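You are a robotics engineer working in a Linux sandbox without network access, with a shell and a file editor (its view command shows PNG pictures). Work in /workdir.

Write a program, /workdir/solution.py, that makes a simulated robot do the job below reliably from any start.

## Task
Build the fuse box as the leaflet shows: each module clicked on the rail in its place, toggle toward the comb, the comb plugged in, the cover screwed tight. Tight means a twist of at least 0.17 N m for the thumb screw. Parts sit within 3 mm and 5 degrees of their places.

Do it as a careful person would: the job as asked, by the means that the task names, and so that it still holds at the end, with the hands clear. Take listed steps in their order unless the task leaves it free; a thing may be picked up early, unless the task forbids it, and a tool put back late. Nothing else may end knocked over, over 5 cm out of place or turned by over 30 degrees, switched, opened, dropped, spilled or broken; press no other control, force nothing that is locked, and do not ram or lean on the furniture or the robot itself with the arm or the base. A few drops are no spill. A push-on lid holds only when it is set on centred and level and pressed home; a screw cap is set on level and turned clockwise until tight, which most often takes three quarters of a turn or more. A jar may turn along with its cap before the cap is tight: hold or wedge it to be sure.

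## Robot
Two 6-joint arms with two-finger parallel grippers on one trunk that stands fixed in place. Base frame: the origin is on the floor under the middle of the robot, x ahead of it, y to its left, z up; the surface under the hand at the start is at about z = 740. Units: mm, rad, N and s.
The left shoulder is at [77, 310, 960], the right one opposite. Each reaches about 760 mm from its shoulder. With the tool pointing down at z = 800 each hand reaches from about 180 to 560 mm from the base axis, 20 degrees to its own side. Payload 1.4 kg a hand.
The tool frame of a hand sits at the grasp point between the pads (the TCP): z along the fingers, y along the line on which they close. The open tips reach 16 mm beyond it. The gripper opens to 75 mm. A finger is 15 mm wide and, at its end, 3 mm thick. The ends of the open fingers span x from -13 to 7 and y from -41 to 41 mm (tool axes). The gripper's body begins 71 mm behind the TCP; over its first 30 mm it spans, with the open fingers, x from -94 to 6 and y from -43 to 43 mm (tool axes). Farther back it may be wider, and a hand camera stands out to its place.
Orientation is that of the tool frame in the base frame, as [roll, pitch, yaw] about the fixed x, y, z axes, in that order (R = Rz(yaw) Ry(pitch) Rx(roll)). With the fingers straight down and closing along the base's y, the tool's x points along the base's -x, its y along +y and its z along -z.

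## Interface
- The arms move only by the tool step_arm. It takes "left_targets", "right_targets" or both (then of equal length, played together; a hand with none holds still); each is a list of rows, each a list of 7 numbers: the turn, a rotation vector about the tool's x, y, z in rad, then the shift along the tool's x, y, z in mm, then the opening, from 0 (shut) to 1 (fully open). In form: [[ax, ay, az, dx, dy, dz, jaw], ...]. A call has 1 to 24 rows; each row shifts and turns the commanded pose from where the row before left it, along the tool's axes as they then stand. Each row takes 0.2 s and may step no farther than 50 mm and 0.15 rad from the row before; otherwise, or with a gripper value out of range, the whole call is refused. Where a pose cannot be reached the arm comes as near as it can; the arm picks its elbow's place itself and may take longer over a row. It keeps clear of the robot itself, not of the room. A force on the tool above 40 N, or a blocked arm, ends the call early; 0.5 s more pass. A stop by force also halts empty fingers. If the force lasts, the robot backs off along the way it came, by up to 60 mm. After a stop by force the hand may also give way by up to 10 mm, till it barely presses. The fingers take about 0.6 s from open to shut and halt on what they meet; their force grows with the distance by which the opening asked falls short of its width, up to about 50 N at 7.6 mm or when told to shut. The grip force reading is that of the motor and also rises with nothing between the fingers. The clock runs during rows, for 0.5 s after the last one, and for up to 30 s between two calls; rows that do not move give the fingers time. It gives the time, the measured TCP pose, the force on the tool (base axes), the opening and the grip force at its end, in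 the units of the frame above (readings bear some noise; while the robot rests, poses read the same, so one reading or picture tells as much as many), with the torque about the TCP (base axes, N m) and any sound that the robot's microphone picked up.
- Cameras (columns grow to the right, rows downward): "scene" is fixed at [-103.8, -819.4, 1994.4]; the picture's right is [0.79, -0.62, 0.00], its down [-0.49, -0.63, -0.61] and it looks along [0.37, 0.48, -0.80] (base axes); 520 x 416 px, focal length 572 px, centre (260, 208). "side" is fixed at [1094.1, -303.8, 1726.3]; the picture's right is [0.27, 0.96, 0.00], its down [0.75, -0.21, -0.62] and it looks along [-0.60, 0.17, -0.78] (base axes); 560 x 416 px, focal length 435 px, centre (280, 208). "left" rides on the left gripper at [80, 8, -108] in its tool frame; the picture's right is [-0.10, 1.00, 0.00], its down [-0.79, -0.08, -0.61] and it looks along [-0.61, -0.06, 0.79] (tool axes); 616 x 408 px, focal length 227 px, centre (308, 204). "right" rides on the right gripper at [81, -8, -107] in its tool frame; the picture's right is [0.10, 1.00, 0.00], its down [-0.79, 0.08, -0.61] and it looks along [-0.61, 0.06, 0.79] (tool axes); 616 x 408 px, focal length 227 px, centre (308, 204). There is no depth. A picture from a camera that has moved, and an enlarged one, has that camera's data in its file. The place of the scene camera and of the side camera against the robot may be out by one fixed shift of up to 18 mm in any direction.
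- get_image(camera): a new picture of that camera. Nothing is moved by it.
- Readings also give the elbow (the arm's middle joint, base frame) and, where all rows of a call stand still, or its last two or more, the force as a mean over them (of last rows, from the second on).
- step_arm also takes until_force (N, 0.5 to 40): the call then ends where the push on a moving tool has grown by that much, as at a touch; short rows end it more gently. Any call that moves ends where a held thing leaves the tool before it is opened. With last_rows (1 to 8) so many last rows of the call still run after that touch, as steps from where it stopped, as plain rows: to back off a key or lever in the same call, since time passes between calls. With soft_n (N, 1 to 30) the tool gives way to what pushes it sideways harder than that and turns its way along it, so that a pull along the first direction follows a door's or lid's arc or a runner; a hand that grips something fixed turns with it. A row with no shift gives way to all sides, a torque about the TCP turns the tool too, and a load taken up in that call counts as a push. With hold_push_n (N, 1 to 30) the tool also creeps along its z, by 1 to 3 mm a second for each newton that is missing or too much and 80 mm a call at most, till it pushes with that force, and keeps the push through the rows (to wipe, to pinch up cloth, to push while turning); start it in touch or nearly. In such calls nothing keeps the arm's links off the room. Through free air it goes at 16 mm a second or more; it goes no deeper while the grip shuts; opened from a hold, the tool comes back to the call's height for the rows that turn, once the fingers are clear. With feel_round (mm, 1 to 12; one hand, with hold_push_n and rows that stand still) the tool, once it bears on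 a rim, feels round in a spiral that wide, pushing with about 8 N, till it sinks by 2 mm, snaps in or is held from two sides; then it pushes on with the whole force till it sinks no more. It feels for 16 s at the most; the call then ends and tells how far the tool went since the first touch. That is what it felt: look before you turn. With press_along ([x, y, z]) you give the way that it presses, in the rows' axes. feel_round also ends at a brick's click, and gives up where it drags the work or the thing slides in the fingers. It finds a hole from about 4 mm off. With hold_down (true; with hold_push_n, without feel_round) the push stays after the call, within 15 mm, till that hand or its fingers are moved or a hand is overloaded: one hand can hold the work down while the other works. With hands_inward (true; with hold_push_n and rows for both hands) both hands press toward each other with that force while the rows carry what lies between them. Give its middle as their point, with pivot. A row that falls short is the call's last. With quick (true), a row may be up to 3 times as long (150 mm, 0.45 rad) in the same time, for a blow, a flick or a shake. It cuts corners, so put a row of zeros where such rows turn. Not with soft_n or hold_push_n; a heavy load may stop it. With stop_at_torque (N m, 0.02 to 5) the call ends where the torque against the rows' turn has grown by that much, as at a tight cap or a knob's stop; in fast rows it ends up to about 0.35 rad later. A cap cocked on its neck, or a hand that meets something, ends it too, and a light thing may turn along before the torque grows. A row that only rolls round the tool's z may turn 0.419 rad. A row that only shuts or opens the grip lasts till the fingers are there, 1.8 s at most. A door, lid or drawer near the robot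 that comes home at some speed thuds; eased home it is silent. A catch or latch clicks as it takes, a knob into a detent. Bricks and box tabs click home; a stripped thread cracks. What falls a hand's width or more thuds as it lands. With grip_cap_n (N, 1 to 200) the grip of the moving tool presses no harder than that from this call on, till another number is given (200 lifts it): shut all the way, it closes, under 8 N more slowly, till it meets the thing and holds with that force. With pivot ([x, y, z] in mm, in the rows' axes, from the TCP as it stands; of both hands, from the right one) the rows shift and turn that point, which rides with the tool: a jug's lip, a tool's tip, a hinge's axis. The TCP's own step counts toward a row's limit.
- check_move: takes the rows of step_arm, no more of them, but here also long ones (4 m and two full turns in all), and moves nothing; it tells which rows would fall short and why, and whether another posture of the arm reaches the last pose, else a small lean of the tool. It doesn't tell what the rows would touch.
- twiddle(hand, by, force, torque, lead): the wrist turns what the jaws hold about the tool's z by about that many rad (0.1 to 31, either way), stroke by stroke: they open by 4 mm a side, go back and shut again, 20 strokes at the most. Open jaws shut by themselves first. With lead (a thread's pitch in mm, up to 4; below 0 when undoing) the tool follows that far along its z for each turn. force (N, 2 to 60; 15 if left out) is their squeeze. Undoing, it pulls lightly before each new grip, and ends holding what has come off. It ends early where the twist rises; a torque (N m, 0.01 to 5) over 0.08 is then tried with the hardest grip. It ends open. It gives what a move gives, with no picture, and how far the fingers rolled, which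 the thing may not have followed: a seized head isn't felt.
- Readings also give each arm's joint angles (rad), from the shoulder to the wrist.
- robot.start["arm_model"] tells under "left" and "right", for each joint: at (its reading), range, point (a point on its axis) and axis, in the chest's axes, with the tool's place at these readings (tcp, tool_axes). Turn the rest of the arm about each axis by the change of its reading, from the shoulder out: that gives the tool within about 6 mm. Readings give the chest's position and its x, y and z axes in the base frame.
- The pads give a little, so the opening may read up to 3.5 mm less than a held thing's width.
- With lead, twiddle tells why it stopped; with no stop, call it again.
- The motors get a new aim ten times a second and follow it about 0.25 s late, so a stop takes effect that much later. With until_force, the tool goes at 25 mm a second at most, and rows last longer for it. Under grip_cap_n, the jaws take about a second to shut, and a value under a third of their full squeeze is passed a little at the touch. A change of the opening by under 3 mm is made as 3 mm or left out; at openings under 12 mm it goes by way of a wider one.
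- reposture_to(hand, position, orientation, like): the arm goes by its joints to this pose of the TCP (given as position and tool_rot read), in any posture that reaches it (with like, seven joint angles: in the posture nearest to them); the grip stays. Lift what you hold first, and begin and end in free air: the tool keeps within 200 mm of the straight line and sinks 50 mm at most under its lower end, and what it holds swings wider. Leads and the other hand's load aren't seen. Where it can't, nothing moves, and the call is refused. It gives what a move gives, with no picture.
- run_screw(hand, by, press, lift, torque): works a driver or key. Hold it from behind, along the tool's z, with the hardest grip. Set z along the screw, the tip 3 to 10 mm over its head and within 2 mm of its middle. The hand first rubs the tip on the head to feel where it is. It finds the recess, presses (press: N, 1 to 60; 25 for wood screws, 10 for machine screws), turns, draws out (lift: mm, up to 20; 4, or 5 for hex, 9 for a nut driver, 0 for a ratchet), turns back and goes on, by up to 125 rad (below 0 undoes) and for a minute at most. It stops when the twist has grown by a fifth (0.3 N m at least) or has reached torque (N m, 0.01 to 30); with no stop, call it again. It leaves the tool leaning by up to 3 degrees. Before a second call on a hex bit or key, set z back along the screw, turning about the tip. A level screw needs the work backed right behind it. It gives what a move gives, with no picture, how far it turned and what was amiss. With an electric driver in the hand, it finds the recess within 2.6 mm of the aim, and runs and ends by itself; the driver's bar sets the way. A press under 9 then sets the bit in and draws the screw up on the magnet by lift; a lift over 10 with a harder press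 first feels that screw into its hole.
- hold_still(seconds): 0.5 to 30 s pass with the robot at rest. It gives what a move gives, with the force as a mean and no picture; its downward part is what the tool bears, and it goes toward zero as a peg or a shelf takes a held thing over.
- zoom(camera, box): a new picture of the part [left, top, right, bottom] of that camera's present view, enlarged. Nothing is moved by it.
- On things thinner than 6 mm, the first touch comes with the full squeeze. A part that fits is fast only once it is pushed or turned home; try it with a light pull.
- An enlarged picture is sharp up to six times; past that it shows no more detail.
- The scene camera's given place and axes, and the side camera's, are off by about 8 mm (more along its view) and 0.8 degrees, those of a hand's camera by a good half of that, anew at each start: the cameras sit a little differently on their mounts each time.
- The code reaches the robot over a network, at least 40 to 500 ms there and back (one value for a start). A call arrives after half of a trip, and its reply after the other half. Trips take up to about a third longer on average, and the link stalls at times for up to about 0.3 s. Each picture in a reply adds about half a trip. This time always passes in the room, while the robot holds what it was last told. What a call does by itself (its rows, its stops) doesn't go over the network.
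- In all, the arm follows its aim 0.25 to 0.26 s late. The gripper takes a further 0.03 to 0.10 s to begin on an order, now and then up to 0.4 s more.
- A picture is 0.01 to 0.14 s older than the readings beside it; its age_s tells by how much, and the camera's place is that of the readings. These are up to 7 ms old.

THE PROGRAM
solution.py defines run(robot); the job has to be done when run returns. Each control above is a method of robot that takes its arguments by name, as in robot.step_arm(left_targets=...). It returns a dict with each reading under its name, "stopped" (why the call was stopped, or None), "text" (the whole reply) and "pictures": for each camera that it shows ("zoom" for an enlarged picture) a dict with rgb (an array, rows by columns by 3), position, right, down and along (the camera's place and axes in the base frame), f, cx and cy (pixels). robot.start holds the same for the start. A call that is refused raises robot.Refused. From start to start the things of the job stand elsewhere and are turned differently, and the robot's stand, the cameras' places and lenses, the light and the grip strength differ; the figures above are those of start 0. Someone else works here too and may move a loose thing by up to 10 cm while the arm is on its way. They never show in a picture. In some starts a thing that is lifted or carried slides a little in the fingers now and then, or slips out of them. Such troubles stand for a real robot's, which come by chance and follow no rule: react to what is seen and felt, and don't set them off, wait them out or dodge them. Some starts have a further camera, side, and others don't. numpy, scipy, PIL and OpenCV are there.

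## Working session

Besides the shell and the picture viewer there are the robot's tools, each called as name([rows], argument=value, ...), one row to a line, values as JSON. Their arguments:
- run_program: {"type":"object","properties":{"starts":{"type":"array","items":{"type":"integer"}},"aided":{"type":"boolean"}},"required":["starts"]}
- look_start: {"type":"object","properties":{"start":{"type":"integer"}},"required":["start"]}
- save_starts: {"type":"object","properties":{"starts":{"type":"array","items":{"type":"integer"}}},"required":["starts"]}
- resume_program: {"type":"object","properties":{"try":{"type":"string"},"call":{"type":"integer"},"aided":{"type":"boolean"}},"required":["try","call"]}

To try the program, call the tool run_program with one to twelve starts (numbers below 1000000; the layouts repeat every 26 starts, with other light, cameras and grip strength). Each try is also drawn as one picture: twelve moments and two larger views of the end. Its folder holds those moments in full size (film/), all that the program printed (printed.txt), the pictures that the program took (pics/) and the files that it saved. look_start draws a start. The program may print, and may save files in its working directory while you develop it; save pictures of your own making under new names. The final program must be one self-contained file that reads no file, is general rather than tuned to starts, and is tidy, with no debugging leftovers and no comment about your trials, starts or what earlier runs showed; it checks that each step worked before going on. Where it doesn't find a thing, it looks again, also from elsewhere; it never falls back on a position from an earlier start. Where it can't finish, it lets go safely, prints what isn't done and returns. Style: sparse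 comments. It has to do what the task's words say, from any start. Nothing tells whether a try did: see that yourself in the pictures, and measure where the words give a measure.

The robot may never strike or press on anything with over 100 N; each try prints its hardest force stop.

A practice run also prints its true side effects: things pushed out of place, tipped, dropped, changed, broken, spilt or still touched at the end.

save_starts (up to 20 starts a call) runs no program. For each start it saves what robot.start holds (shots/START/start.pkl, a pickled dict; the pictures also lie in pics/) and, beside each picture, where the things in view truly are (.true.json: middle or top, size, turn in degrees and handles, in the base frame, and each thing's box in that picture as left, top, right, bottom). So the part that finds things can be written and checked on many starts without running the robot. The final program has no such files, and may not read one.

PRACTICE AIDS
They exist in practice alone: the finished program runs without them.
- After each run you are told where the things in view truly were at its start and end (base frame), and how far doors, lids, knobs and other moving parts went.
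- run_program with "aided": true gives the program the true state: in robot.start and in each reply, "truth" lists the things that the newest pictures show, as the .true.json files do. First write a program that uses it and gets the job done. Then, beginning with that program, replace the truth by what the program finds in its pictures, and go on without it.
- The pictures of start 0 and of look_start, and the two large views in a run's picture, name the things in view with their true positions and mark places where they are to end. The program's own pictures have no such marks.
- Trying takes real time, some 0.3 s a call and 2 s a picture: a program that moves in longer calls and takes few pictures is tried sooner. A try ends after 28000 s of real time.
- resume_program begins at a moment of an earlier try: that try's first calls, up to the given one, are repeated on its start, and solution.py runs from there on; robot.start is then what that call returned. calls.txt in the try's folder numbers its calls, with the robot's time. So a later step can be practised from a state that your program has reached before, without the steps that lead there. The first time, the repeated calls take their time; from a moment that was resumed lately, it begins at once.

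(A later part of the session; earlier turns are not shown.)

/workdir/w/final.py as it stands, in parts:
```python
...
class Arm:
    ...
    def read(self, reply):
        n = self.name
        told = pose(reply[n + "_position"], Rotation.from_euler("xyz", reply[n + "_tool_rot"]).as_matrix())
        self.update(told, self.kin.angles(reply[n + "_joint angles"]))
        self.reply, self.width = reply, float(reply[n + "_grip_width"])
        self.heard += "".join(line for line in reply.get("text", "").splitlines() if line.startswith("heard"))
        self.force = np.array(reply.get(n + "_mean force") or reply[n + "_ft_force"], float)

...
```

```bash
cd /workdir; for p in "56 414" "58 1349" "65 947" "65 1177" "60 1224"; do set -- $p; echo "=== $1 $2"; grep -B12 -A7 "^\[$2\] TROUBLE" runs/052_start$1/log.txt | cut -c1-170 | grep -v "STATE\|stroke"; done
```

```text
=== 56 414
[394] held green bar 0.31 0.35 [0. 0. 0. 0. 0. 0.]
[394] aligned 8.2 [-0.1 -0.1 -0.2 -1.3 -1.2  0.2]
[395]   dip [0. 0. 0.] [-1.   0.8  4.6 -1.  -1.   0.2] [-5.2  4.3  2. ]
[396]   feed 2.07 [ 2.8 -2.8  4.6 -0.5 -0.7 -0.2] [-11.2  10.2  -0.1]
[397]   feed -0.43 [ 2.8 -3.2  4.  -0.5 -0.6  0.2] [-0.3  0.3  5.4]
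[398]   feed -2.93 [ 2.9 -3.5  3.7 -0.6 -0.5  0.2] [ 4.3 -3.5  6.7]
[399]   press 5 [ 2.9 -4.5  1.7] [ 2.  -1.5 11.6]
[400]   press 10 [ 2.8 -4.3 -0.5] [ 2.8 -3.  18.3]
[407] box left 0.51 off [ 1.2 -0.3  0.5 -4.  -3.1  0.8]
[408] inspect green bar 0.38 [ 3.7 -2.4  3.4 -1.3 -0.9 -0.4]
[413] box right 0.56 off [ 1.9  0.7  1.4  0.4 -4.4 -2.4]
[414] inspect green bar 0.36 [ 6.4  0.8  2.7 -1.9  0.6 -1.8]
[414] TROUBLE Trying again: the green bar does not sit in its place.
[420] box right 0.49 off [ 1.3  1.4  1.7  5.4  6.3 -2.3]
[420] chain green bar ['right 70.0 stand', 'right 11.9 fit']
[423] track green bar 0.59 [ -3.8 -19.5   6.5] z 769.4
[423] chain green bar ['right 11.9 fit']
[426] track green bar 0.62 [-1.8  0.1  0.4] z 770.0
[428] track green bar 0.63 [ 1.3 -0.6  1. ] z 770.9
=== 58 1349
[1342]   firm 26.0 [1.  0.1 0.4]
[1343]   firm 31.0 [0.9 0.2 0.6]
[1344]   firm 40.0 [0.9 0.2 0.6]
[1348] box left 0.65 off [ 1.   2.4 -1.1  3.5  0.9  0.7]
[1349] inspect thumb screw 0.57 [-1.1 -0.1  1.7 -3.3  2.4 -0.3]
[1349] TROUBLE Trying again: the thumb screw does not sit in its place.
[1355] box left 0.54 off [  3.1  -0.3   2.2 -11.6  -7.4  -0.5]
[1358] box left 0.53 off [-1.5  0.4 -1.1  0.2  5.1 -2.8]
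[1359] inspect thumb screw 0.61 [-0.4  0.1  1.   1.2  1.4  0.5]
[1378]   firm 29.0 [-0.   0.9  0.6]
[1379]   firm 22.0 [ 0.8 -0.5  0.7]
=== 65 947
[919]   feed 3.31 [ 1.2  0.8  4.4  0.2 -0.1 -0. ] [ 4.   6.3 -0.6]
[920]   feed 0.81 [-0.1 -0.5  0.5 -0.   0.  -0. ] [-2.2 -2.1  1.3]
[921]   feed -1.69 [ 0.1 -0.3  0.2  0.   0.  -0. ] [3.6 4.3 3.2]
[922]   feed -4.19 [ 0.4 -0.7 -0.3 -0.1 -0.1 -0. ] [3.7 5.6 5.2]
[929] box right 0.45 off [ 2.  -0.9  0.2 -2.9  0.9 -2.2]
[930] inspect cover 0.79 [-0.2 -0.7  0.   0.5  0.2  0.1]
[930] chain thumb screw ['right 4.4 air', 'left 24.4 fit']
[934] track thumb screw 0.53 [-0.1  1.  -2.6] z 737.5
[936] track thumb screw 0.53 [0.  0.3 0.6] z 738.1
[944] at grasp [ 0.9 -0.3  3.2 -0.1 -0.1 -0.1]
[945] closed thumb screw 0.0 of 4.4
[947] TROUBLE Trying again: the fingers missed the thumb screw.
[954] box right 0.55 off [ 1.   0.5  1.9  6.6 -5.3  0.2]
[961] detect thumb screw 0.23 (array([ 750.7, -372.7,  753.2]), array([-0.,  0., -1.]))
[968] detect thumb screw 0.28 (array([ 750.7, -372.7,  753.2]), array([-0.,  0., -1.]))
[976] detect thumb screw 0.42 (array([ 751.9, -376.4,  754.4]), array([-0.,  0., -1.]))
[976] chain thumb screw None
[978] track thumb screw 0.56 [ 0.1  2.5 -1.8] z 738.2
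=== 65 1177
[1137] chain thumb screw None
[1137] chain thumb screw None
[1140] track thumb screw 0.48 [ 0.8  3.  -1.3] z 738.7
[1144] rake [-3.6 -0.8 -6.1  0.1  0.9 -0.1] [-47.1  16.8   0. ] 48.0
[1145] raked [ 40.6 -13.6  -3.1   0.    2.2   0.3]
[1153] detect thumb screw 0.36 (array([ 716.7, -361.9,  753.3]), array([-0.,  0., -1.]))
[1160] detect thumb screw 0.39 (array([ 716.7, -361.9,  753.3]), array([-0.,  0., -1.]))
[1160] chain thumb screw ['right 4.4 air', 'left 24.4 fit']
[1163] track thumb screw 0.54 [ 1.3  0.7 -1.6] z 738.4
[1165] track thumb screw 0.53 [-1.4  0.6 -0.9] z 737.5
[1174] at grasp [-0.3 -0.7  0.3  0.3 -0.1  0.1]
[1175] closed thumb screw 0.0 of 4.4
[1177] TROUBLE Trying again: the fingers missed the thumb screw.
[1184] box right 0.55 off [ 1.3 -0.7  1.4  2.6 -7.3  1.4]
[1191] detect thumb screw 0.17 (array([ 794. , -189.4,  755.2]), array([0.1, 0.1, 1. ]))
[1198] detect thumb screw 0.3 (array([ 732.4, -360.5,  754.2]), array([-0.,  0., -1.]))
[1206] detect thumb screw 0.33 (array([ 732.4, -360.5,  754.2]), array([-0.,  0., -1.]))
[1206] detect thumb screw 0.39 (array([ 732.4, -360.5,  754.2]), array([-0.,  0., -1.]))
[1206] chain thumb screw ['right 4.4 air', 'left 24.4 fit']
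=== 60 1224
[1186] track thumb screw 0.43 [ 0.4 -1.8 -0.2] z 737.5
[1186] chain thumb screw ['right 24.4 air', 'left 24.4 fit']
[1190] track thumb screw 0.46 [-0.2  2.2  2.6] z 738.8
[1192] track thumb screw 0.46 [ 0.6 -1.6 -2.9] z 739.6
[1196] at grasp [ 0.5  0.7  0.2 -0.2 -0.1  0.2]
[1197] closed thumb screw 23.2 of 24.4
[1200] held thumb screw 0.23 0.44 [-1.5 -0.1  0.4 -0.1  3.5  0.4]
[1200] chain thumb screw ['right 24.4 air', 'left 24.4 fit']
[1204] held thumb screw 0.54 0.58 [0. 0. 0. 0. 0. 0.]
[1209] offered 0.59 0.68 0.58 0.54 [-0.8 -2.   0.5 -1.1  1.3 -2.1] [ 0.7  1.  -1.8 -0.3  1.9 -1.2]
[1212] offered 0.49 0.73 0.47 0.48 [-5.9  2.3 -0.7 -0.2  1.   1.7] [-0.5 -0.8  1.1 -0.8 -2.3 -2.8]
[1222] closed thumb screw 8.7 of 24.4
[1224] TROUBLE Trying again: the fingers missed the thumb screw.
[1232] box left 0.53 off [ 2.  -2.2  3.1 -9.2 -9.1  0.7]
[1232] chain thumb screw ['right 24.4 stand', 'right 4.4 air', 'left 24.4 fit']
[1237] held thumb screw 0.3 0.33 [0. 0. 0. 0. 0. 0.]
[1242] set down thumb screw [-0.9 -0.3  2.2 -0.2  0.2  0.1]
[1248] track thumb screw 0.4 [-0.8  0.8  1.4] z 739.3
[1248] chain thumb screw ['right 4.4 air', 'left 24.4 fit']
```

```bash
cd /workdir; python3 w/build.py && python3 -c "import ast;ast.parse(open('/workdir/w/final.py').read())"; cat w/stub.py; cp w/stub.py solution.py; cp -r w/src w/src_bak10
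```

```text
unused in fit_bar {'thing'}
unused in fit_comb {'thing'}
2995 lines; longest 174
import sys;sys.path[:0]=['/workdir/w/exp']
from harness import *
def run(robot): begin(robot);J=Job(R[0]);guarded(J,lambda:(J.build(),J.finish()))
```

run_program(starts=[41,64,68,69,70,71,72,73,74,75,76,77])

```text
start 41: the program ran to its end; ended at 2287 s after 1420 calls; force stops 0; side effects: none; picture: runs/053_start41/film.png
truly, at the start (base frame, mm): fuse box middle [606.0, -128.0, 785.0], turned -94.0 degrees; neutral bar middle [690.0, 145.0, 754.0], turned -30.0 degrees; earth bar middle [562.0, 438.0, 754.0], turned 153.0 degrees; busbar comb middle [388.0, -174.0, 749.0], turned -22.0 degrees; fuse box cover middle [531.0, -521.0, 788.0], turned -7.0 degrees; earth leakage module middle [555.0, 153.0, 765.0], turned -67.0 degrees; rail breaker middle [432.0, 214.0, 792.0], turned -89.0 degrees; rail breaker middle [428.0, 358.0, 792.0], turned -89.0 degrees; rail breaker middle [548.0, 265.0, 792.0], turned -89.0 degrees; rail breaker middle [549.0, 217.0, 792.0], turned -89.0 degrees; rail breaker middle [429.0, 310.0, 792.0], turned -89.0 degrees; rail breaker middle [431.0, 262.0, 792.0], turned -89.0 degrees; thumb screw middle [516.0, -332.0, 767.0], turned -95.0 degrees; thumb screw middle [432.0, -304.0, 755.0], turned -122.0 degrees; breaker board middle [525.0, 289.0, 749.0], turned -89.0 degrees; cover board middle [505.0, -456.0, 754.0], turned -88.0 degrees
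truly, at the end (base frame, mm): fuse box middle [338.0, -43.0, 785.0], turned -89.0 degrees; earth bar middle [397.0, -87.0, 776.0], turned 91.0 degrees; busbar comb middle [290.0, -52.0, 817.0], turned -88.0 degrees; fuse box cover middle [338.0, -43.0, 813.0], turned -89.0 degrees; earth leakage module middle [325.0, 12.0, 803.0], turned -89.0 degrees; rail breaker middle [325.0, -16.0, 803.0], turned -89.0 degrees; rail breaker middle [326.0, -52.0, 803.0], turned -89.0 degrees; rail breaker middle [326.0, -34.0, 803.0], turned -89.0 degrees; rail breaker middle [327.0, -88.0, 803.0], turned -89.0 degrees; rail breaker middle [326.0, -70.0, 803.0], turned -89.0 degrees; rail breaker middle [327.0, -106.0, 803.0], turned -89.0 degrees; thumb screw middle [340.0, -153.0, 833.0], turned -2.0 degrees; thumb screw middle [335.0, 67.0, 833.0], turned 171.0 degrees; cover board middle [505.0, -456.0, 754.0], turned -88.0 degrees
seated|13

start 64: the program ran to its end; ended at 2721 s after 1427 calls; force stops 0; side effects: none; picture: runs/053_start64/film.png
truly, at the start (base frame, mm): fuse box middle [597.0, -52.0, 785.0], turned -92.0 degrees; neutral bar middle [613.0, 473.0, 754.0], turned -126.0 degrees; earth bar middle [382.0, 200.0, 746.0], turned -159.0 degrees; busbar comb middle [582.0, -293.0, 766.0], turned 12.0 degrees; fuse box cover middle [539.0, -489.0, 788.0], turned 88.0 degrees; earth leakage module middle [489.0, 499.0, 758.0], turned 59.0 degrees; rail breaker middle [425.0, 258.0, 792.0], turned -90.0 degrees; rail breaker middle [425.0, 402.0, 792.0], turned -90.0 degrees; rail breaker middle [542.0, 306.0, 792.0], turned -90.0 degrees; rail breaker middle [542.0, 258.0, 792.0], turned -90.0 degrees; rail breaker middle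 [425.0, 354.0, 792.0], turned -90.0 degrees; rail breaker middle [425.0, 306.0, 792.0], turned -90.0 degrees; thumb screw middle [617.0, -242.0, 767.0], turned 60.0 degrees; thumb screw middle [445.0, -119.0, 755.0], turned -101.0 degrees; breaker board middle [520.0, 330.0, 749.0], turned -90.0 degrees; cover board middle [534.0, -400.0, 754.0], turned -78.0 degrees
truly, at the end (base frame, mm): fuse box middle [355.0, 4.0, 785.0], turned -89.0 degrees; neutral bar middle [413.0, 51.0, 776.0], turned 91.0 degrees; earth bar middle [414.0, -41.0, 776.0], turned -89.0 degrees; busbar comb middle [307.0, -5.0, 817.0], turned -90.0 degrees; fuse box cover middle [355.0, 4.0, 813.0], turned -90.0 degrees; earth leakage module middle [343.0, 59.0, 803.0], turned -90.0 degrees; rail breaker middle [343.0, 31.0, 803.0], turned -90.0 degrees; rail breaker middle [344.0, -5.0, 803.0], turned -90.0 degrees; rail breaker middle [343.0, 14.0, 803.0], turned -90.0 degrees; rail breaker middle [344.0, -41.0, 803.0], turned -90.0 degrees; rail breaker middle [344.0, -23.0, 803.0], turned -89.0 degrees; rail breaker middle [344.0, -59.0, 803.0], turned -90.0 degrees; thumb screw middle [356.0, -106.0, 833.0], turned 157.0 degrees; thumb screw middle [354.0, 114.0, 833.0], turned 147.0 degrees; cover board middle [534.0, -400.0, 754.0], turned -78.0 degrees; breaker board middle [520.0, 330.0, 749.0], turned -90.0 degrees
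seated|13|[581]STOP left stopped in row 6 (left hand): the held thing left the tool; |[582] the yellow breaker slipped in the fingers.

start 68: the program ran to its end; ended at 2620 s after 1367 calls; force stops 0; side effects: none; picture: runs/053_start68/film.png
truly, at the start (base frame, mm): fuse box middle [610.0, 24.0, 785.0], turned -87.0 degrees; neutral bar middle [433.0, 571.0, 746.0], turned 141.0 degrees; earth bar middle [679.0, 524.0, 764.0], turned 10.0 degrees; busbar comb middle [605.0, -214.0, 766.0], turned -4.0 degrees; fuse box cover middle [529.0, -381.0, 788.0], turned -90.0 degrees; earth leakage module middle [413.0, 233.0, 758.0], turned 27.0 degrees; rail breaker middle [434.0, 358.0, 792.0], turned -88.0 degrees; rail breaker middle [430.0, 502.0, 792.0], turned -88.0 degrees; rail breaker middle [550.0, 409.0, 792.0], turned -88.0 degrees; rail breaker middle [551.0, 361.0, 792.0], turned -88.0 degrees; rail breaker middle [431.0, 454.0, 792.0], turned -88.0 degrees; rail breaker middle [433.0, 406.0, 792.0], turned -88.0 degrees; thumb screw middle [349.0, -154.0, 755.0], turned -25.0 degrees; thumb screw middle [516.0, -197.0, 767.0], turned 80.0 degrees; breaker board middle [527.0, 433.0, 749.0], turned -88.0 degrees; cover board middle [530.0, -305.0, 754.0], turned -94.0 degrees
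truly, at the end (base frame, mm): fuse box middle [348.0, 30.0, 785.0], turned -90.0 degrees; neutral bar middle [406.0, 75.0, 776.0], turned 90.0 degrees; earth bar middle [406.0, -17.0, 776.0], turned -90.0 degrees; busbar comb middle [299.0, 21.0, 817.0], turned -90.0 degrees; fuse box cover middle [348.0, 29.0, 813.0], turned -90.0 degrees; earth leakage module middle [336.0, 84.0, 803.0], turned -90.0 degrees; rail breaker middle [336.0, 57.0, 803.0], turned -90.0 degrees; rail breaker middle [336.0, 39.0, 803.0], turned -90.0 degrees; rail breaker middle [336.0, 21.0, 803.0], turned -90.0 degrees; rail breaker middle [336.0, 3.0, 803.0], turned -90.0 degrees; rail breaker middle [336.0, -15.0, 803.0], turned -90.0 degrees; rail breaker middle [336.0, -33.0, 803.0], turned -90.0 degrees; thumb screw middle [348.0, 140.0, 833.0], turned -45.0 degrees; thumb screw middle [347.0, -80.0, 833.0], turned 73.0 degrees; breaker board middle [527.0, 433.0, 749.0], turned -88.0 degrees; cover board middle [530.0, -305.0, 754.0], turned -94.0 degrees
seated|13

start 69: the program ran to its end; ended at 2621 s after 1570 calls; force stops 1, the hardest at 40 N; side effects: none; picture: runs/053_start69/film.png
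truly, at the start (base frame, mm): fuse box middle [667.0, -94.0, 785.0], turned -90.0 degrees; neutral bar middle [678.0, 235.0, 766.0], turned -48.0 degrees; earth bar middle [706.0, 338.0, 763.0], turned -177.0 degrees; busbar comb middle [386.0, -184.0, 749.0], turned -101.0 degrees; fuse box cover middle [523.0, -568.0, 786.0], turned 26.0 degrees; earth leakage module middle [518.0, 56.0, 758.0], turned -34.0 degrees; rail breaker middle [480.0, 200.0, 792.0], turned -75.0 degrees; rail breaker middle [444.0, 339.0, 792.0], turned -75.0 degrees; rail breaker middle [581.0, 276.0, 792.0], turned -75.0 degrees; rail breaker middle [594.0, 229.0, 792.0], turned -75.0 degrees; rail breaker middle [456.0, 293.0, 792.0], turned -75.0 degrees; rail breaker middle [468.0, 246.0, 792.0], turned -75.0 degrees; thumb screw middle [461.0, -275.0, 755.0], turned 92.0 degrees; thumb screw middle [539.0, -249.0, 755.0], turned -56.0 degrees; breaker board middle [554.0, 294.0, 749.0], turned -75.0 degrees; cover board middle [590.0, -465.0, 754.0], turned -87.0 degrees
truly, at the end (base frame, mm): fuse box middle [348.0, -17.0, 785.0], turned -95.0 degrees; neutral bar middle [410.0, 24.0, 776.0], turned -95.0 degrees; earth bar middle [402.0, -68.0, 776.0], turned 85.0 degrees; busbar comb middle [299.0, -22.0, 817.0], turned -95.0 degrees; fuse box cover middle [348.0, -16.0, 813.0], turned -95.0 degrees; earth leakage module middle [341.0, 38.0, 803.0], turned -95.0 degrees; rail breaker middle [339.0, 11.0, 803.0], turned -95.0 degrees; rail breaker middle [337.0, -7.0, 803.0], turned -95.0 degrees; rail breaker middle [335.0, -25.0, 803.0], turned -95.0 degrees; rail breaker middle [334.0, -43.0, 803.0], turned -95.0 degrees; rail breaker middle [332.0, -61.0, 803.0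], turned -95.0 degrees; rail breaker middle [331.0, -79.0, 803.0], turned -95.0 degrees; thumb screw middle [358.0, 93.0, 833.0], turned 142.0 degrees; thumb screw middle [339.0, -126.0, 833.0], turned 170.0 degrees; breaker board middle [554.0, 294.0, 749.0], turned -75.0 degrees
seated|13|[570]STOP left stopped in row 3 (left hand): the force on the tool passed i

start 70: the program ran to its end; ended at 2113 s after 1343 calls; force stops 0; side effects: none; picture: runs/053_start70/film.png
truly, at the start (base frame, mm): fuse box middle [595.0, -44.0, 785.0], turned -80.0 degrees; neutral bar middle [726.0, 313.0, 754.0], turned -38.0 degrees; earth bar middle [668.0, 484.0, 754.0], turned 115.0 degrees; busbar comb middle [297.0, -250.0, 749.0], turned -34.0 degrees; fuse box cover middle [506.0, -466.0, 788.0], turned -127.0 degrees; earth leakage module middle [523.0, 499.0, 764.0], turned 91.0 degrees; rail breaker middle [432.0, 281.0, 792.0], turned -89.0 degrees; rail breaker middle [429.0, 425.0, 792.0], turned -89.0 degrees; rail breaker middle [548.0, 332.0, 792.0], turned -89.0 degrees; rail breaker middle [549.0, 284.0, 792.0], turned -89.0 degrees; rail breaker middle [430.0, 377.0, 792.0], turned -89.0 degrees; rail breaker middle [431.0, 329.0, 792.0], turned -89.0 degrees; thumb screw middle [645.0, -266.0, 767.0], turned 127.0 degrees; thumb screw middle [415.0, -171.0, 755.0], turned -125.0 degrees; cover board middle [533.0, -392.0, 754.0], turned -95.0 degrees; breaker board middle [525.0, 355.0, 749.0], turned -89.0 degrees
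truly, at the end (base frame, mm): fuse box middle [352.0, 8.0, 785.0], turned -90.0 degrees; neutral bar middle [411.0, 53.0, 776.0], turned -91.0 degrees; earth bar middle [410.0, -39.0, 776.0], turned -90.0 degrees; busbar comb middle [304.0, -1.0, 817.0], turned -90.0 degrees; fuse box cover middle [352.0, 8.0, 813.0], turned -90.0 degrees; earth leakage module middle [341.0, 62.0, 803.0], turned -90.0 degrees; rail breaker middle [340.0, 35.0, 803.0], turned -91.0 degrees; rail breaker middle [340.0, -1.0, 803.0], turned -91.0 degrees; rail breaker middle [340.0, 17.0, 803.0], turned -91.0 degrees; rail breaker middle [340.0, -37.0, 803.0], turned -91.0 degrees; rail breaker middle [340.0, -19.0, 803.0], turned -91.0 degrees; rail breaker middle [340.0, -55.0, 803.0], turned -91.0 degrees; thumb screw middle [351.0, -102.0, 833.0], turned -117.0 degrees; thumb screw middle [353.0, 118.0, 833.0], turned -148.0 degrees; breaker board middle [525.0, 355.0, 749.0], turned -89.0 degrees; cover board middle [533.0, -392.0, 754.0], turned -95.0 degrees
seated|13

start 71: the program ran to its end; ended at 2201 s after 1284 calls; force stops 0; side effects: none; picture: runs/053_start71/film.png
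truly, at the start (base frame, mm): fuse box middle [600.0, -49.0, 785.0], turned -91.0 degrees; neutral bar middle [388.0, 176.0, 754.0], turned -175.0 degrees; earth bar middle [665.0, 182.0, 754.0], turned 56.0 degrees; busbar comb middle [275.0, -187.0, 749.0], turned -104.0 degrees; fuse box cover middle [470.0, -490.0, 788.0], turned 29.0 degrees; earth leakage module middle [482.0, 171.0, 758.0], turned 15.0 degrees; rail breaker middle [427.0, 268.0, 792.0], turned -86.0 degrees; rail breaker middle [417.0, 412.0, 792.0], turned -86.0 degrees; rail breaker middle [540.0, 324.0, 792.0], turned -86.0 degrees; rail breaker middle [543.0, 276.0, 792.0], turned -86.0 degrees; rail breaker middle [420.0, 364.0, 792.0], turned -86.0 degrees; rail breaker middle [423.0, 316.0, 792.0], turned -86.0 degrees; thumb screw middle [694.0, -250.0, 755.0], turned -67.0 degrees; thumb screw middle [671.0, -343.0, 755.0], turned -101.0 degrees; breaker board middle [517.0, 346.0, 749.0], turned -86.0 degrees; cover board middle [505.0, -415.0, 754.0], turned -94.0 degrees
truly, at the end (base frame, mm): fuse box middle [346.0, -48.0, 785.0], turned -93.0 degrees; neutral bar middle [406.0, -5.0, 776.0], turned 87.0 degrees; earth bar middle [402.0, -97.0, 776.0], turned -92.0 degrees; busbar comb middle [297.0, -55.0, 817.0], turned -92.0 degrees; fuse box cover middle [346.0, -48.0, 813.0], turned -93.0 degrees; earth leakage module middle [336.0, 7.0, 803.0], turned -93.0 degrees; rail breaker middle [335.0, -20.0, 803.0], turned -93.0 degrees; rail breaker middle [333.0, -56.0, 803.0], turned -93.0 degrees; rail breaker middle [334.0, -38.0, 803.0], turned -93.0 degrees; rail breaker middle [333.0, -74.0, 803.0], turned -93.0 degrees; rail breaker middle [332.0, -92.0, 803.0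], turned -93.0 degrees; rail breaker middle [331.0, -110.0, 803.0], turned -93.0 degrees; thumb screw middle [351.0, 62.0, 833.0], turned 24.0 degrees; thumb screw middle [341.0, -158.0, 833.0], turned 118.0 degrees; cover board middle [505.0, -415.0, 754.0], turned -94.0 degrees; breaker board middle [517.0, 346.0, 749.0], turned -86.0 degrees
seated|13

start 72: the program ran to its end; ended at 2129 s after 1411 calls; force stops 0; side effects: none; picture: runs/053_start72/film.png
truly, at the start (base frame, mm): fuse box middle [609.0, -74.0, 785.0], turned -92.0 degrees; neutral bar middle [434.0, 480.0, 754.0], turned 127.0 degrees; earth bar middle [613.0, 465.0, 760.0], turned 86.0 degrees; busbar comb middle [347.0, -258.0, 747.0], turned -141.0 degrees; fuse box cover middle [441.0, -495.0, 785.0], turned -171.0 degrees; earth leakage module middle [691.0, 397.0, 765.0], turned 0.0 degrees; rail breaker middle [425.0, 258.0, 792.0], turned -90.0 degrees; rail breaker middle [425.0, 402.0, 792.0], turned -90.0 degrees; rail breaker middle [542.0, 306.0, 792.0], turned -90.0 degrees; rail breaker middle [542.0, 258.0, 792.0], turned -90.0 degrees; rail breaker middle [425.0, 354.0, 792.0], turned -90.0 degrees; rail breaker middle [425.0, 306.0, 792.0], turned -90.0 degrees; thumb screw middle [410.0, -150.0, 755.0], turned -158.0 degrees; thumb screw middle [311.0, -195.0, 755.0], turned 1.0 degrees; breaker board middle [520.0, 330.0, 749.0], turned -90.0 degrees; cover board middle [546.0, -410.0, 754.0], turned -84.0 degrees
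truly, at the end (base frame, mm): fuse box middle [336.0, 7.0, 785.0], turned -90.0 degrees; neutral bar middle [394.0, 53.0, 776.0], turned -90.0 degrees; earth bar middle [395.0, -38.0, 776.0], turned -90.0 degrees; busbar comb middle [289.0, -1.0, 817.0], turned -90.0 degrees; fuse box cover middle [337.0, 7.0, 813.0], turned -90.0 degrees; earth leakage module middle [324.0, 62.0, 803.0], turned -90.0 degrees; rail breaker middle [324.0, 34.0, 803.0], turned -90.0 degrees; rail breaker middle [324.0, 16.0, 803.0], turned -90.0 degrees; rail breaker middle [324.0, -2.0, 803.0], turned -90.0 degrees; rail breaker middle [324.0, -20.0, 803.0], turned -90.0 degrees; rail breaker middle [325.0, -38.0, 803.0], turned -90.0 degrees; rail breaker middle [325.0, -56.0, 803.0], turned -90.0 degrees; thumb screw middle [337.0, -103.0, 833.0], turned -157.0 degrees; thumb screw middle [336.0, 117.0, 833.0], turned -44.0 degrees; cover board middle [546.0, -410.0, 754.0], turned -84.0 degrees; breaker board middle [520.0, 330.0, 749.0], turned -90.0 degrees
seated|13|[399]STOP left stopped in row 6 (left hand): the held thing left the tool; |[400] the orange breaker slipped in the fingers.

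start 73: the program ran to its end; ended at 2316 s after 1348 calls; force stops 0; side effects: none; picture: runs/053_start73/film.png
truly, at the start (base frame, mm): fuse box middle [620.0, -70.0, 785.0], turned -90.0 degrees; neutral bar middle [584.0, 146.0, 754.0], turned 32.0 degrees; earth bar middle [534.0, 469.0, 746.0], turned 154.0 degrees; busbar comb middle [424.0, -134.0, 749.0], turned -25.0 degrees; fuse box cover middle [469.0, -487.0, 788.0], turned 154.0 degrees; earth leakage module middle [393.0, 504.0, 758.0], turned -110.0 degrees; rail breaker middle [403.0, 277.0, 792.0], turned -97.0 degrees; rail breaker middle [421.0, 420.0, 792.0], turned -97.0 degrees; rail breaker middle [525.0, 311.0, 792.0], turned -97.0 degrees; rail breaker middle [519.0, 263.0, 792.0], turned -97.0 degrees; rail breaker middle [415.0, 373.0, 792.0], turned -97.0 degrees; rail breaker middle [409.0, 325.0, 792.0], turned -97.0 degrees; thumb screw middle [461.0, -251.0, 755.0], turned 160.0 degrees; thumb screw middle [367.0, -198.0, 755.0], turned -5.0 degrees; breaker board middle [506.0, 337.0, 749.0], turned -97.0 degrees; cover board middle [503.0, -405.0, 754.0], turned -90.0 degrees
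truly, at the end (base frame, mm): fuse box middle [347.0, 11.0, 785.0], turned -91.0 degrees; neutral bar middle [406.0, 56.0, 776.0], turned -91.0 degrees; earth bar middle [405.0, -36.0, 776.0], turned -91.0 degrees; busbar comb middle [299.0, 3.0, 817.0], turned -91.0 degrees; fuse box cover middle [347.0, 10.0, 813.0], turned -91.0 degrees; earth leakage module middle [336.0, 64.0, 803.0], turned -91.0 degrees; rail breaker middle [335.0, 38.0, 803.0], turned -91.0 degrees; rail breaker middle [335.0, 2.0, 803.0], turned -91.0 degrees; rail breaker middle [335.0, 20.0, 803.0], turned -91.0 degrees; rail breaker middle [335.0, -16.0, 803.0], turned -91.0 degrees; rail breaker middle [334.0, -34.0, 803.0], turned -91.0 degrees; rail breaker middle [334.0, -52.0, 803.0], turned -91.0 degrees; thumb screw middle [345.0, -99.0, 833.0], turned 42.0 degrees; thumb screw middle [349.0, 121.0, 833.0], turned -49.0 degrees; cover board middle [503.0, -405.0, 754.0], turned -90.0 degrees; breaker board middle [506.0, 337.0, 749.0], turned -97.0 degrees
seated|13

start 74: the program ran to its end; ended at 2708 s after 1705 calls; force stops 0; side effects: none; picture: runs/053_start74/film.png
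truly, at the start (base frame, mm): fuse box middle [656.0, -122.0, 785.0], turned -93.0 degrees; neutral bar middle [470.0, 35.0, 754.0], turned -24.0 degrees; earth bar middle [542.0, 115.0, 754.0], turned -111.0 degrees; busbar comb middle [360.0, -316.0, 749.0], turned -96.0 degrees; fuse box cover middle [643.0, -483.0, 788.0], turned 5.0 degrees; earth leakage module middle [706.0, 108.0, 758.0], turned -138.0 degrees; rail breaker middle [467.0, 232.0, 792.0], turned -98.0 degrees; rail breaker middle [488.0, 374.0, 792.0], turned -98.0 degrees; rail breaker middle [589.0, 263.0, 792.0], turned -98.0 degrees; rail breaker middle [583.0, 215.0, 792.0], turned -98.0 degrees; rail breaker middle [481.0, 327.0, 792.0], turned -98.0 degrees; rail breaker middle [474.0, 279.0, 792.0], turned -98.0 degrees; thumb screw middle [480.0, -82.0, 755.0], turned 57.0 degrees; thumb screw middle [386.0, -200.0, 755.0], turned -95.0 degrees; breaker board middle [571.0, 290.0, 749.0], turned -98.0 degrees
truly, at the end (base frame, mm): fuse box middle [331.0, -5.0, 785.0], turned -95.0 degrees; neutral bar middle [393.0, 37.0, 776.0], turned 85.0 degrees; earth bar middle [385.0, -55.0, 776.0], turned -94.0 degrees; busbar comb middle [282.0, -10.0, 817.0], turned -94.0 degrees; fuse box cover middle [331.0, -5.0, 813.0], turned -95.0 degrees; earth leakage module middle [324.0, 50.0, 803.0], turned -95.0 degrees; rail breaker middle [321.0, 23.0, 803.0], turned -95.0 degrees; rail breaker middle [320.0, 5.0, 803.0], turned -95.0 degrees; rail breaker middle [319.0, -13.0, 803.0], turned -95.0 degrees; rail breaker middle [317.0, -31.0, 803.0], turned -95.0 degrees; rail breaker middle [316.0, -49.0, 803.0], turned -95.0 degrees; rail breaker middle [314.0, -67.0, 803.0],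 turned -94.0 degrees; thumb screw middle [340.0, 105.0, 833.0], turned 107.0 degrees; thumb screw middle [322.0, -115.0, 833.0], turned -90.0 degrees
seated|13|[550]STOP left stopped in row 5 (left hand): the held thing left the tool; |[551] the blue breaker slipped in the fingers.|[597]STOP left stopped in row 6 (left hand): the held thing left the tool; |[598] the blue breaker slipped in the fingers.|[1213] something was in the way.|[1371] the fingers missed the thumb screw.

start 75: the program ran to its end; ended at 2105 s after 1318 calls; force stops 0; side effects: none; picture: runs/053_start75/film.png
truly, at the start (base frame, mm): fuse box middle [598.0, 48.0, 785.0], turned -96.0 degrees; neutral bar middle [655.0, 573.0, 746.0], turned -158.0 degrees; earth bar middle [481.0, 294.0, 754.0], turned -36.0 degrees; busbar comb middle [425.0, -104.0, 756.0], turned -82.0 degrees; fuse box cover middle [492.0, -415.0, 785.0], turned 155.0 degrees; earth leakage module middle [470.0, 601.0, 758.0], turned 167.0 degrees; rail breaker middle [425.0, 358.0, 792.0], turned -90.0 degrees; rail breaker middle [425.0, 502.0, 792.0], turned -90.0 degrees; rail breaker middle [542.0, 406.0, 792.0], turned -90.0 degrees; rail breaker middle [542.0, 358.0, 792.0], turned -90.0 degrees; rail breaker middle [425.0, 454.0, 792.0], turned -90.0 degrees; rail breaker middle [425.0, 406.0, 792.0], turned -90.0 degrees; thumb screw middle [312.0, -162.0, 755.0], turned 141.0 degrees; thumb screw middle [509.0, -161.0, 767.0], turned 98.0 degrees; breaker board middle [520.0, 430.0, 749.0], turned -90.0 degrees; cover board middle [535.0, -302.0, 754.0], turned -94.0 degrees
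truly, at the end (base frame, mm): fuse box middle [346.0, 33.0, 785.0], turned -89.0 degrees; neutral bar middle [403.0, 79.0, 776.0], turned 91.0 degrees; earth bar middle [405.0, -12.0, 776.0], turned -89.0 degrees; busbar comb middle [298.0, 23.0, 817.0], turned -89.0 degrees; fuse box cover middle [345.0, 33.0, 813.0], turned -89.0 degrees; earth leakage module middle [333.0, 87.0, 803.0], turned -89.0 degrees; rail breaker middle [333.0, 59.0, 803.0], turned -89.0 degrees; rail breaker middle [334.0, 41.0, 803.0], turned -89.0 degrees; rail breaker middle [334.0, 23.0, 803.0], turned -89.0 degrees; rail breaker middle [335.0, -13.0, 803.0], turned -89.0 degrees; rail breaker middle [335.0, 5.0, 803.0], turned -89.0 degrees; rail breaker middle [335.0, -31.0, 803.0], turned -89.0 degrees; thumb screw middle [344.0, 143.0, 833.0], turned 102.0 degrees; thumb screw middle [348.0, -77.0, 833.0], turned 63.0 degrees; breaker board middle [520.0, 430.0, 749.0], turned -90.0 degrees; cover board middle [535.0, -302.0, 754.0], turned -94.0 degrees
seated|13|[881]STOP right stopped in row 6 (right hand): the held thing left the tool|[882] the cover slipped in the fingers.

start 76: the program ran to its end; ended at 1924 s after 1275 calls; force stops 0; side effects: none; picture: runs/053_start76/film.png
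truly, at the start (base frame, mm): fuse box middle [615.0, 17.0, 785.0], turned -90.0 degrees; neutral bar middle [514.0, 559.0, 761.0], turned -58.0 degrees; earth bar middle [583.0, 244.0, 754.0], turned 159.0 degrees; busbar comb middle [423.0, 118.0, 749.0], turned -140.0 degrees; fuse box cover middle [551.0, -358.0, 788.0], turned -86.0 degrees; earth leakage module middle [353.0, 223.0, 758.0], turned -97.0 degrees; rail breaker middle [403.0, 369.0, 792.0], turned -93.0 degrees; rail breaker middle [412.0, 513.0, 792.0], turned -93.0 degrees; rail breaker middle [523.0, 410.0, 792.0], turned -93.0 degrees; rail breaker middle [520.0, 362.0, 792.0], turned -93.0 degrees; rail breaker middle [409.0, 465.0, 792.0], turned -93.0 degrees; rail breaker middle [406.0, 417.0, 792.0], turned -93.0 degrees; thumb screw middle [395.0, -236.0, 767.0], turned 89.0 degrees; thumb screw middle [341.0, -276.0, 755.0], turned 114.0 degrees; breaker board middle [503.0, 435.0, 749.0], turned -93.0 degrees; cover board middle [540.0, -303.0, 754.0], turned -87.0 degrees
truly, at the end (base frame, mm): fuse box middle [339.0, 32.0, 785.0], turned -87.0 degrees; neutral bar middle [394.0, 81.0, 776.0], turned -87.0 degrees; earth bar middle [399.0, -11.0, 776.0], turned 93.0 degrees; busbar comb middle [291.0, 21.0, 817.0], turned -87.0 degrees; fuse box cover middle [339.0, 32.0, 813.0], turned -87.0 degrees; earth leakage module middle [324.0, 86.0, 803.0], turned -87.0 degrees; rail breaker middle [325.0, 59.0, 803.0], turned -87.0 degrees; rail breaker middle [326.0, 41.0, 803.0], turned -87.0 degrees; rail breaker middle [327.0, 23.0, 803.0], turned -87.0 degrees; rail breaker middle [329.0, -13.0, 803.0], turned -87.0 degrees; rail breaker middle [328.0, 5.0, 803.0], turned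 -87.0 degrees; rail breaker middle [330.0, -31.0, 803.0], turned -87.0 degrees; thumb screw middle [333.0, 142.0, 833.0], turned -132.0 degrees; thumb screw middle [345.0, -78.0, 833.0], turned 81.0 degrees; breaker board middle [503.0, 435.0, 749.0], turned -93.0 degrees; cover board middle [540.0, -303.0, 754.0], turned -87.0 degrees
seated|13

start 77: the program ran to its end; ended at 2239 s after 1460 calls; force stops 0; side effects: none; picture: runs/053_start77/film.png
truly, at the start (base frame, mm): fuse box middle [670.0, -70.0, 785.0], turned -90.0 degrees; neutral bar middle [476.0, 135.0, 754.0], turned 166.0 degrees; earth bar middle [676.0, 168.0, 754.0], turned -99.0 degrees; busbar comb middle [476.0, -182.0, 749.0], turned -163.0 degrees; fuse box cover middle [630.0, -458.0, 788.0], turned -176.0 degrees; earth leakage module middle [359.0, 239.0, 758.0], turned 71.0 degrees; rail breaker middle [482.0, 274.0, 792.0], turned -90.0 degrees; rail breaker middle [482.0, 418.0, 792.0], turned -90.0 degrees; rail breaker middle [599.0, 323.0, 792.0], turned -90.0 degrees; rail breaker middle [599.0, 275.0, 792.0], turned -90.0 degrees; rail breaker middle [482.0, 370.0, 792.0], turned -90.0 degrees; rail breaker middle [482.0, 322.0, 792.0], turned -90.0 degrees; thumb screw middle [474.0, -59.0, 755.0], turned 133.0 degrees; thumb screw middle [502.0, -302.0, 764.0], turned 155.0 degrees; breaker board middle [577.0, 347.0, 749.0], turned -90.0 degrees
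truly, at the end (base frame, mm): fuse box middle [339.0, -42.0, 785.0], turned -90.0 degrees; neutral bar middle [397.0, 4.0, 776.0], turned 90.0 degrees; earth bar middle [397.0, -88.0, 776.0], turned 90.0 degrees; busbar comb middle [290.0, -52.0, 817.0], turned -90.0 degrees; fuse box cover middle [339.0, -42.0, 813.0], turned -90.0 degrees; earth leakage module middle [327.0, 12.0, 803.0], turned -90.0 degrees; rail breaker middle [327.0, -15.0, 803.0], turned -90.0 degrees; rail breaker middle [327.0, -51.0, 803.0], turned -90.0 degrees; rail breaker middle [327.0, -33.0, 803.0], turned -90.0 degrees; rail breaker middle [327.0, -69.0, 803.0], turned -90.0 degrees; rail breaker middle [327.0, -87.0, 803.0], turned -90.0 degrees; rail breaker middle [327.0, -105.0, 803.0], turned -90.0 degrees; thumb screw middle [339.0, -152.0, 833.0], turned -123.0 degrees; thumb screw middle [339.0, 68.0, 833.0], turned -128.0 degrees
seated|13
```

```bash
cd /workdir; diff -rq w/src w/src_bak10 | grep -v pycache; echo "=== 69"; grep -B16 -A12 "^\[570\] STOP" runs/053_start69/log.txt | cut -c1-190; echo "=== 75"; grep -B8 -A22 "^\[882\] TROUBLE" runs/053_start75/log.txt | cut -c1-170; echo "=== 74"; grep -B10 -A8 "^\[1213\] TROUBLE" runs/053_start74/log.txt | cut -c1-170;  grep -B8 -A6 "^\[1371\] TROUBLE" runs/053_start74/log.txt | cut -c1-170
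```

```text
=== 69
[552] aligned 6.5 [ 0.1 -1.  -0.7  0.4  0.2  0.4]
[557] box left 0.58 off [-0.6  0.3  0.5  0.6  4.9  0.5]
[558] held earth leakage module 0.57 0.6 [0. 0. 0. 0. 0. 0.]
[558] aligned 6.5 [ 0.5 -0.7 -0.5  0.4  0.2  0.6]
[559]   dip [0. 0. 0.] [ 0.5 -0.8  6.9  0.3  0.2  0.6] [-5.3  5.4  0.3]
[560]   feed 4.42 [ 1.2 -1.2  7.3 -0.2 -0.3  0. ] [ 7.  -7.6 -0.8]
[561]   feed 1.92 [ 1.2 -1.1  5.4 -0.3 -0.3  0. ] [ 2.8 -2.6  4.6]
[562]   feed -0.58 [ 1.  -1.2  5.1 -0.2 -0.3  0. ] [ 3.8 -3.8  6.4]
[563]   press 3 [ 0.2 -1.2  4.8] [ 2.7 -2.8  9.1]
[564]   press 6 [-0.3 -1.3  4. ] [ 0.8 -0.3 10.8]
[566] box left 0.57 off [-0.4 -0.4 -1.2 -2.6  6.4 -0.2]
[567] held earth leakage module 0.56 0.6 [0. 0. 0. 0. 0. 0.]
[567]   stuck [-0.4 -0.8  5.3 -0.2 -0.2  0. ]
[568]   press 8 [-0.8 -1.4  3.2] [ 1.  -1.1 12.3]
[569]   press 13 [-1.3 -1.7  1.5] [ 0.6 -0.3 17.4]
[570] heard: snap
[570] STOP left stopped in row 3 (left hand): the force on the tool passed its limit at 40 N (the readings are from after the stop); the commanded pose is now the measured one
[571]   press 18 [ 0.3 -1.2  0.7] [-0.2 -0.1  0.1]
[577] box left 0.6 off [ 0.8 -0.2  0.8 -0.3  3.8  0.1]
[578] inspect earth leakage module 0.64 [-0.3 -0.3  0.6 -0.5 -0.1 -0. ]
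[578] == STATE earth leakage module t 911.5 cpu 114.71 wall 1028.84
[578] chain orange breaker ['left 44.8 fit']
[581] around breaker board 0.48 88 0.12 [ 1.1  0.6 -0.1]
[581] around red breaker 0.73 264 0.03 [-1.5  0.5 -0.3]
[581] track orange breaker 0.45 [-1.4  0.5 -1.2] z 751.1
[583] track orange breaker 0.46 [ 1.4 -0.5  0.6] z 751.6
[590] at grasp [ 0.5 -0.1  1.2  0.  -0.3  0.6]
[591] closed orange breaker 44.6 of 44.8
[594] held orange breaker 0.16 0.39 [ 0.6  0.2  0.6 -0.3 -0.2 -0.6]
=== 75
[865] around cover board 0.48 257 0.07 [ -7.  -16.2  -2.4]
[865] track cover 0.79 [-3.6 -3.2 -1.3] z 741.0
[867] track cover 0.7 [0.9 0.2 0.2] z 741.0
[876] at grasp [-0.8  0.7 -0.7  0.2  0.1  0.3]
[877] closed cover 5.5 of 6.2
[880] held cover 0.45 0.55 [ 0.1  0.5  0.7 -0.2 -0.1 -0.1]
[880] chain cover ['right 6.2 fit']
[881] STOP right stopped in row 6 (right hand): the held thing left the tool; the commanded pose is now the measured one
[882] TROUBLE Trying again: the cover slipped in the fingers.
[882] == STATE trouble t 1213.2 cpu 119.52 wall 1411.48
[890] box left 0.39 off [ 3.6  0.4  0.6 -7.  -6.7  2.9]
[892] box left 0.48 off [-0.2 -0.5 -0.4 -2.8  5.8 -0.5]
[893] inspect comb 0.56 [-0.2  1.1  0.  -0.3  0.5 -0.3]
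[898] box right 0.46 off [ 0.4 -0.8  0.2 -1.5 -4.   4.7]
[899] inspect green bar 0.71 [-0.2 -0.2  0.6 -1.7 -0.8 -0.1]
[904] box left 0.44 off [ 1.3  0.4 -0.8 -0.1 -2.4  0.8]
[905] inspect blue bar 0.59 [ 0.2 -0.   0.   1.1  1.5  0.3]
[914] detect cover 0.46 (array([ 488.2, -462.2,  785.1]), array([-0. , -0.1,  1. ]))
[914] chain cover ['right 6.2 fit']
[917] around cover board 0.35 258 0.24 [ 0.8  1.9 -4.9]
[917] track cover 0.77 [-2.  -0.1 -3.2] z 740.9
[919] track cover 0.66 [ 0.1 -0.5 -0.3] z 741.0
[925] at grasp [ 1.   0.1  0.6 -0.   0.   0.2]
[926] closed cover 5.5 of 6.2
[929] held cover 0.39 0.56 [-0.2  0.5 -0.4 -0.2  0.4 -0.1]
[929] chain cover ['right 6.2 fit']
[933] held cover 0.48 0.52 [-0.  -0.4  0.   0.2  0.1  0. ]
[935] held cover 0.56 0.59 [0. 0. 0. 0. 0. 0.]
[935] under cover 0.37 301 131.0 [-0.   0.  -0.1 -0.  -0.  -0. ] [ 1.2 -1.3  1.2  0.2 -0.1 -0.1]
[940] held cover 0.55 0.58 [0. 0. 0. 0. 0. 0.]
[940] under cover 0.33 304 124.2 [-0.   0.  -0.   0.  -0.1 -0. ] [-0.7 -0.3  1.4  0.1 -0.   0.2]
=== 74
[1179] inspect green bar 0.6 [-0.   0.3  0.   0.   1.5  0.1]
[1184] box left 0.48 off [ 2.6  2.  -1.8  3.  -7.5  2.5]
[1185] inspect blue bar 0.54 [ 0.5  0.4  0.   0.7 -0.3  0.3]
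[1185] chain cover ['right 6.2 stand', 'left 6.2 fit']
[1190] around cover board 0.61 43 0.22 [-5.9 -6.7 -0.2]
[1190] track cover 0.68 [ 0.1 -1.8 -0.2] z 751.0
[1199] at grasp [-0.1 -1.7 -1.   0.6 -0.3  0.3]
[1200] closed cover 5.5 of 6.2
[1203] chain cover ['right 6.2 stand', 'left 6.2 fit']
[1212] blocked 10.33 [ -4.7 -10.8   1.3]
[1213] TROUBLE Trying again: something was in the way.
[1213] == STATE trouble t 1686.5 cpu 151.99 wall 1872.98
[1223] box left 0.45 off [ 2.6  0.9  0.  -3.3  2.5  5. ]
[1223] chain cover ['right 6.2 stand', 'left 6.2 fit']
[1236] set down cover [-7.   0.8 -8.5 -0.4  1.3  1.2]
[1242] chain cover ['left 6.2 fit']
[1247] around breaker board 0.44 335 0.15 [-4.3 -2.1 -6.3]
[1247] track cover 0.79 [ -6.   -3.2 -19.8] z 738.0
[1247] chain cover ['left 6.2 fit']
[1344] at grasp [-0.3 -0.4 -1.  -0.2  0.2  0.1]
[1345] closed thumb screw 23.2 of 24.4
[1348] held thumb screw 0.29 0.37 [-0.9  0.1  0.7  0.1  3.3 -0.4]
[1348] chain thumb screw ['right 24.4 air', 'left 24.4 fit']
[1351] held thumb screw 0.46 0.49 [0. 0. 0. 0. 0. 0.]
[1356] offered 0.57 0.52 0.65 0.5 [-0.3 -0.4  0.6 -3.3  0.2 -3.4] [-0.4 -0.1  0.4 -2.2  0.6 -2.8]
[1359] offered 0.56 0.58 0.62 0.45 [-0.9 -0.5 -0.9 -0.3 -0.3 -0.3] [-0.1 -0.2  0.1 -0.5  0.1  0.6]
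[1369] closed thumb screw 5.1 of 24.4
[1371] TROUBLE Trying again: the fingers missed the thumb screw.
[1371] == STATE trouble t 1997.8 cpu 217.74 wall 2236.32
[1380] box left 0.52 off [ 1.5 -1.4  2.1 -8.4 -9.2  1.9]
[1380] chain thumb screw ['right 24.4 air', 'left 24.4 fit']
[1385] held thumb screw 0.42 0.47 [-0.7  0.2  0.8  0.3  3.  -0.9]
[1390] offered 0.62 0.59 0.66 0.46 [-1.5 -0.9  0.2 -2.1 -0.8 -5.2] [-0.6 -0.4  0.5 -0.7 -0.3 -3.8]
[1393] offered 0.58 0.61 0.6 0.47 [ 1.2 -0.4 -0.2  0.3 -0.7  0.9] [-0.1 -0.2  0.1 -0.1 -0.7  0.1]
```

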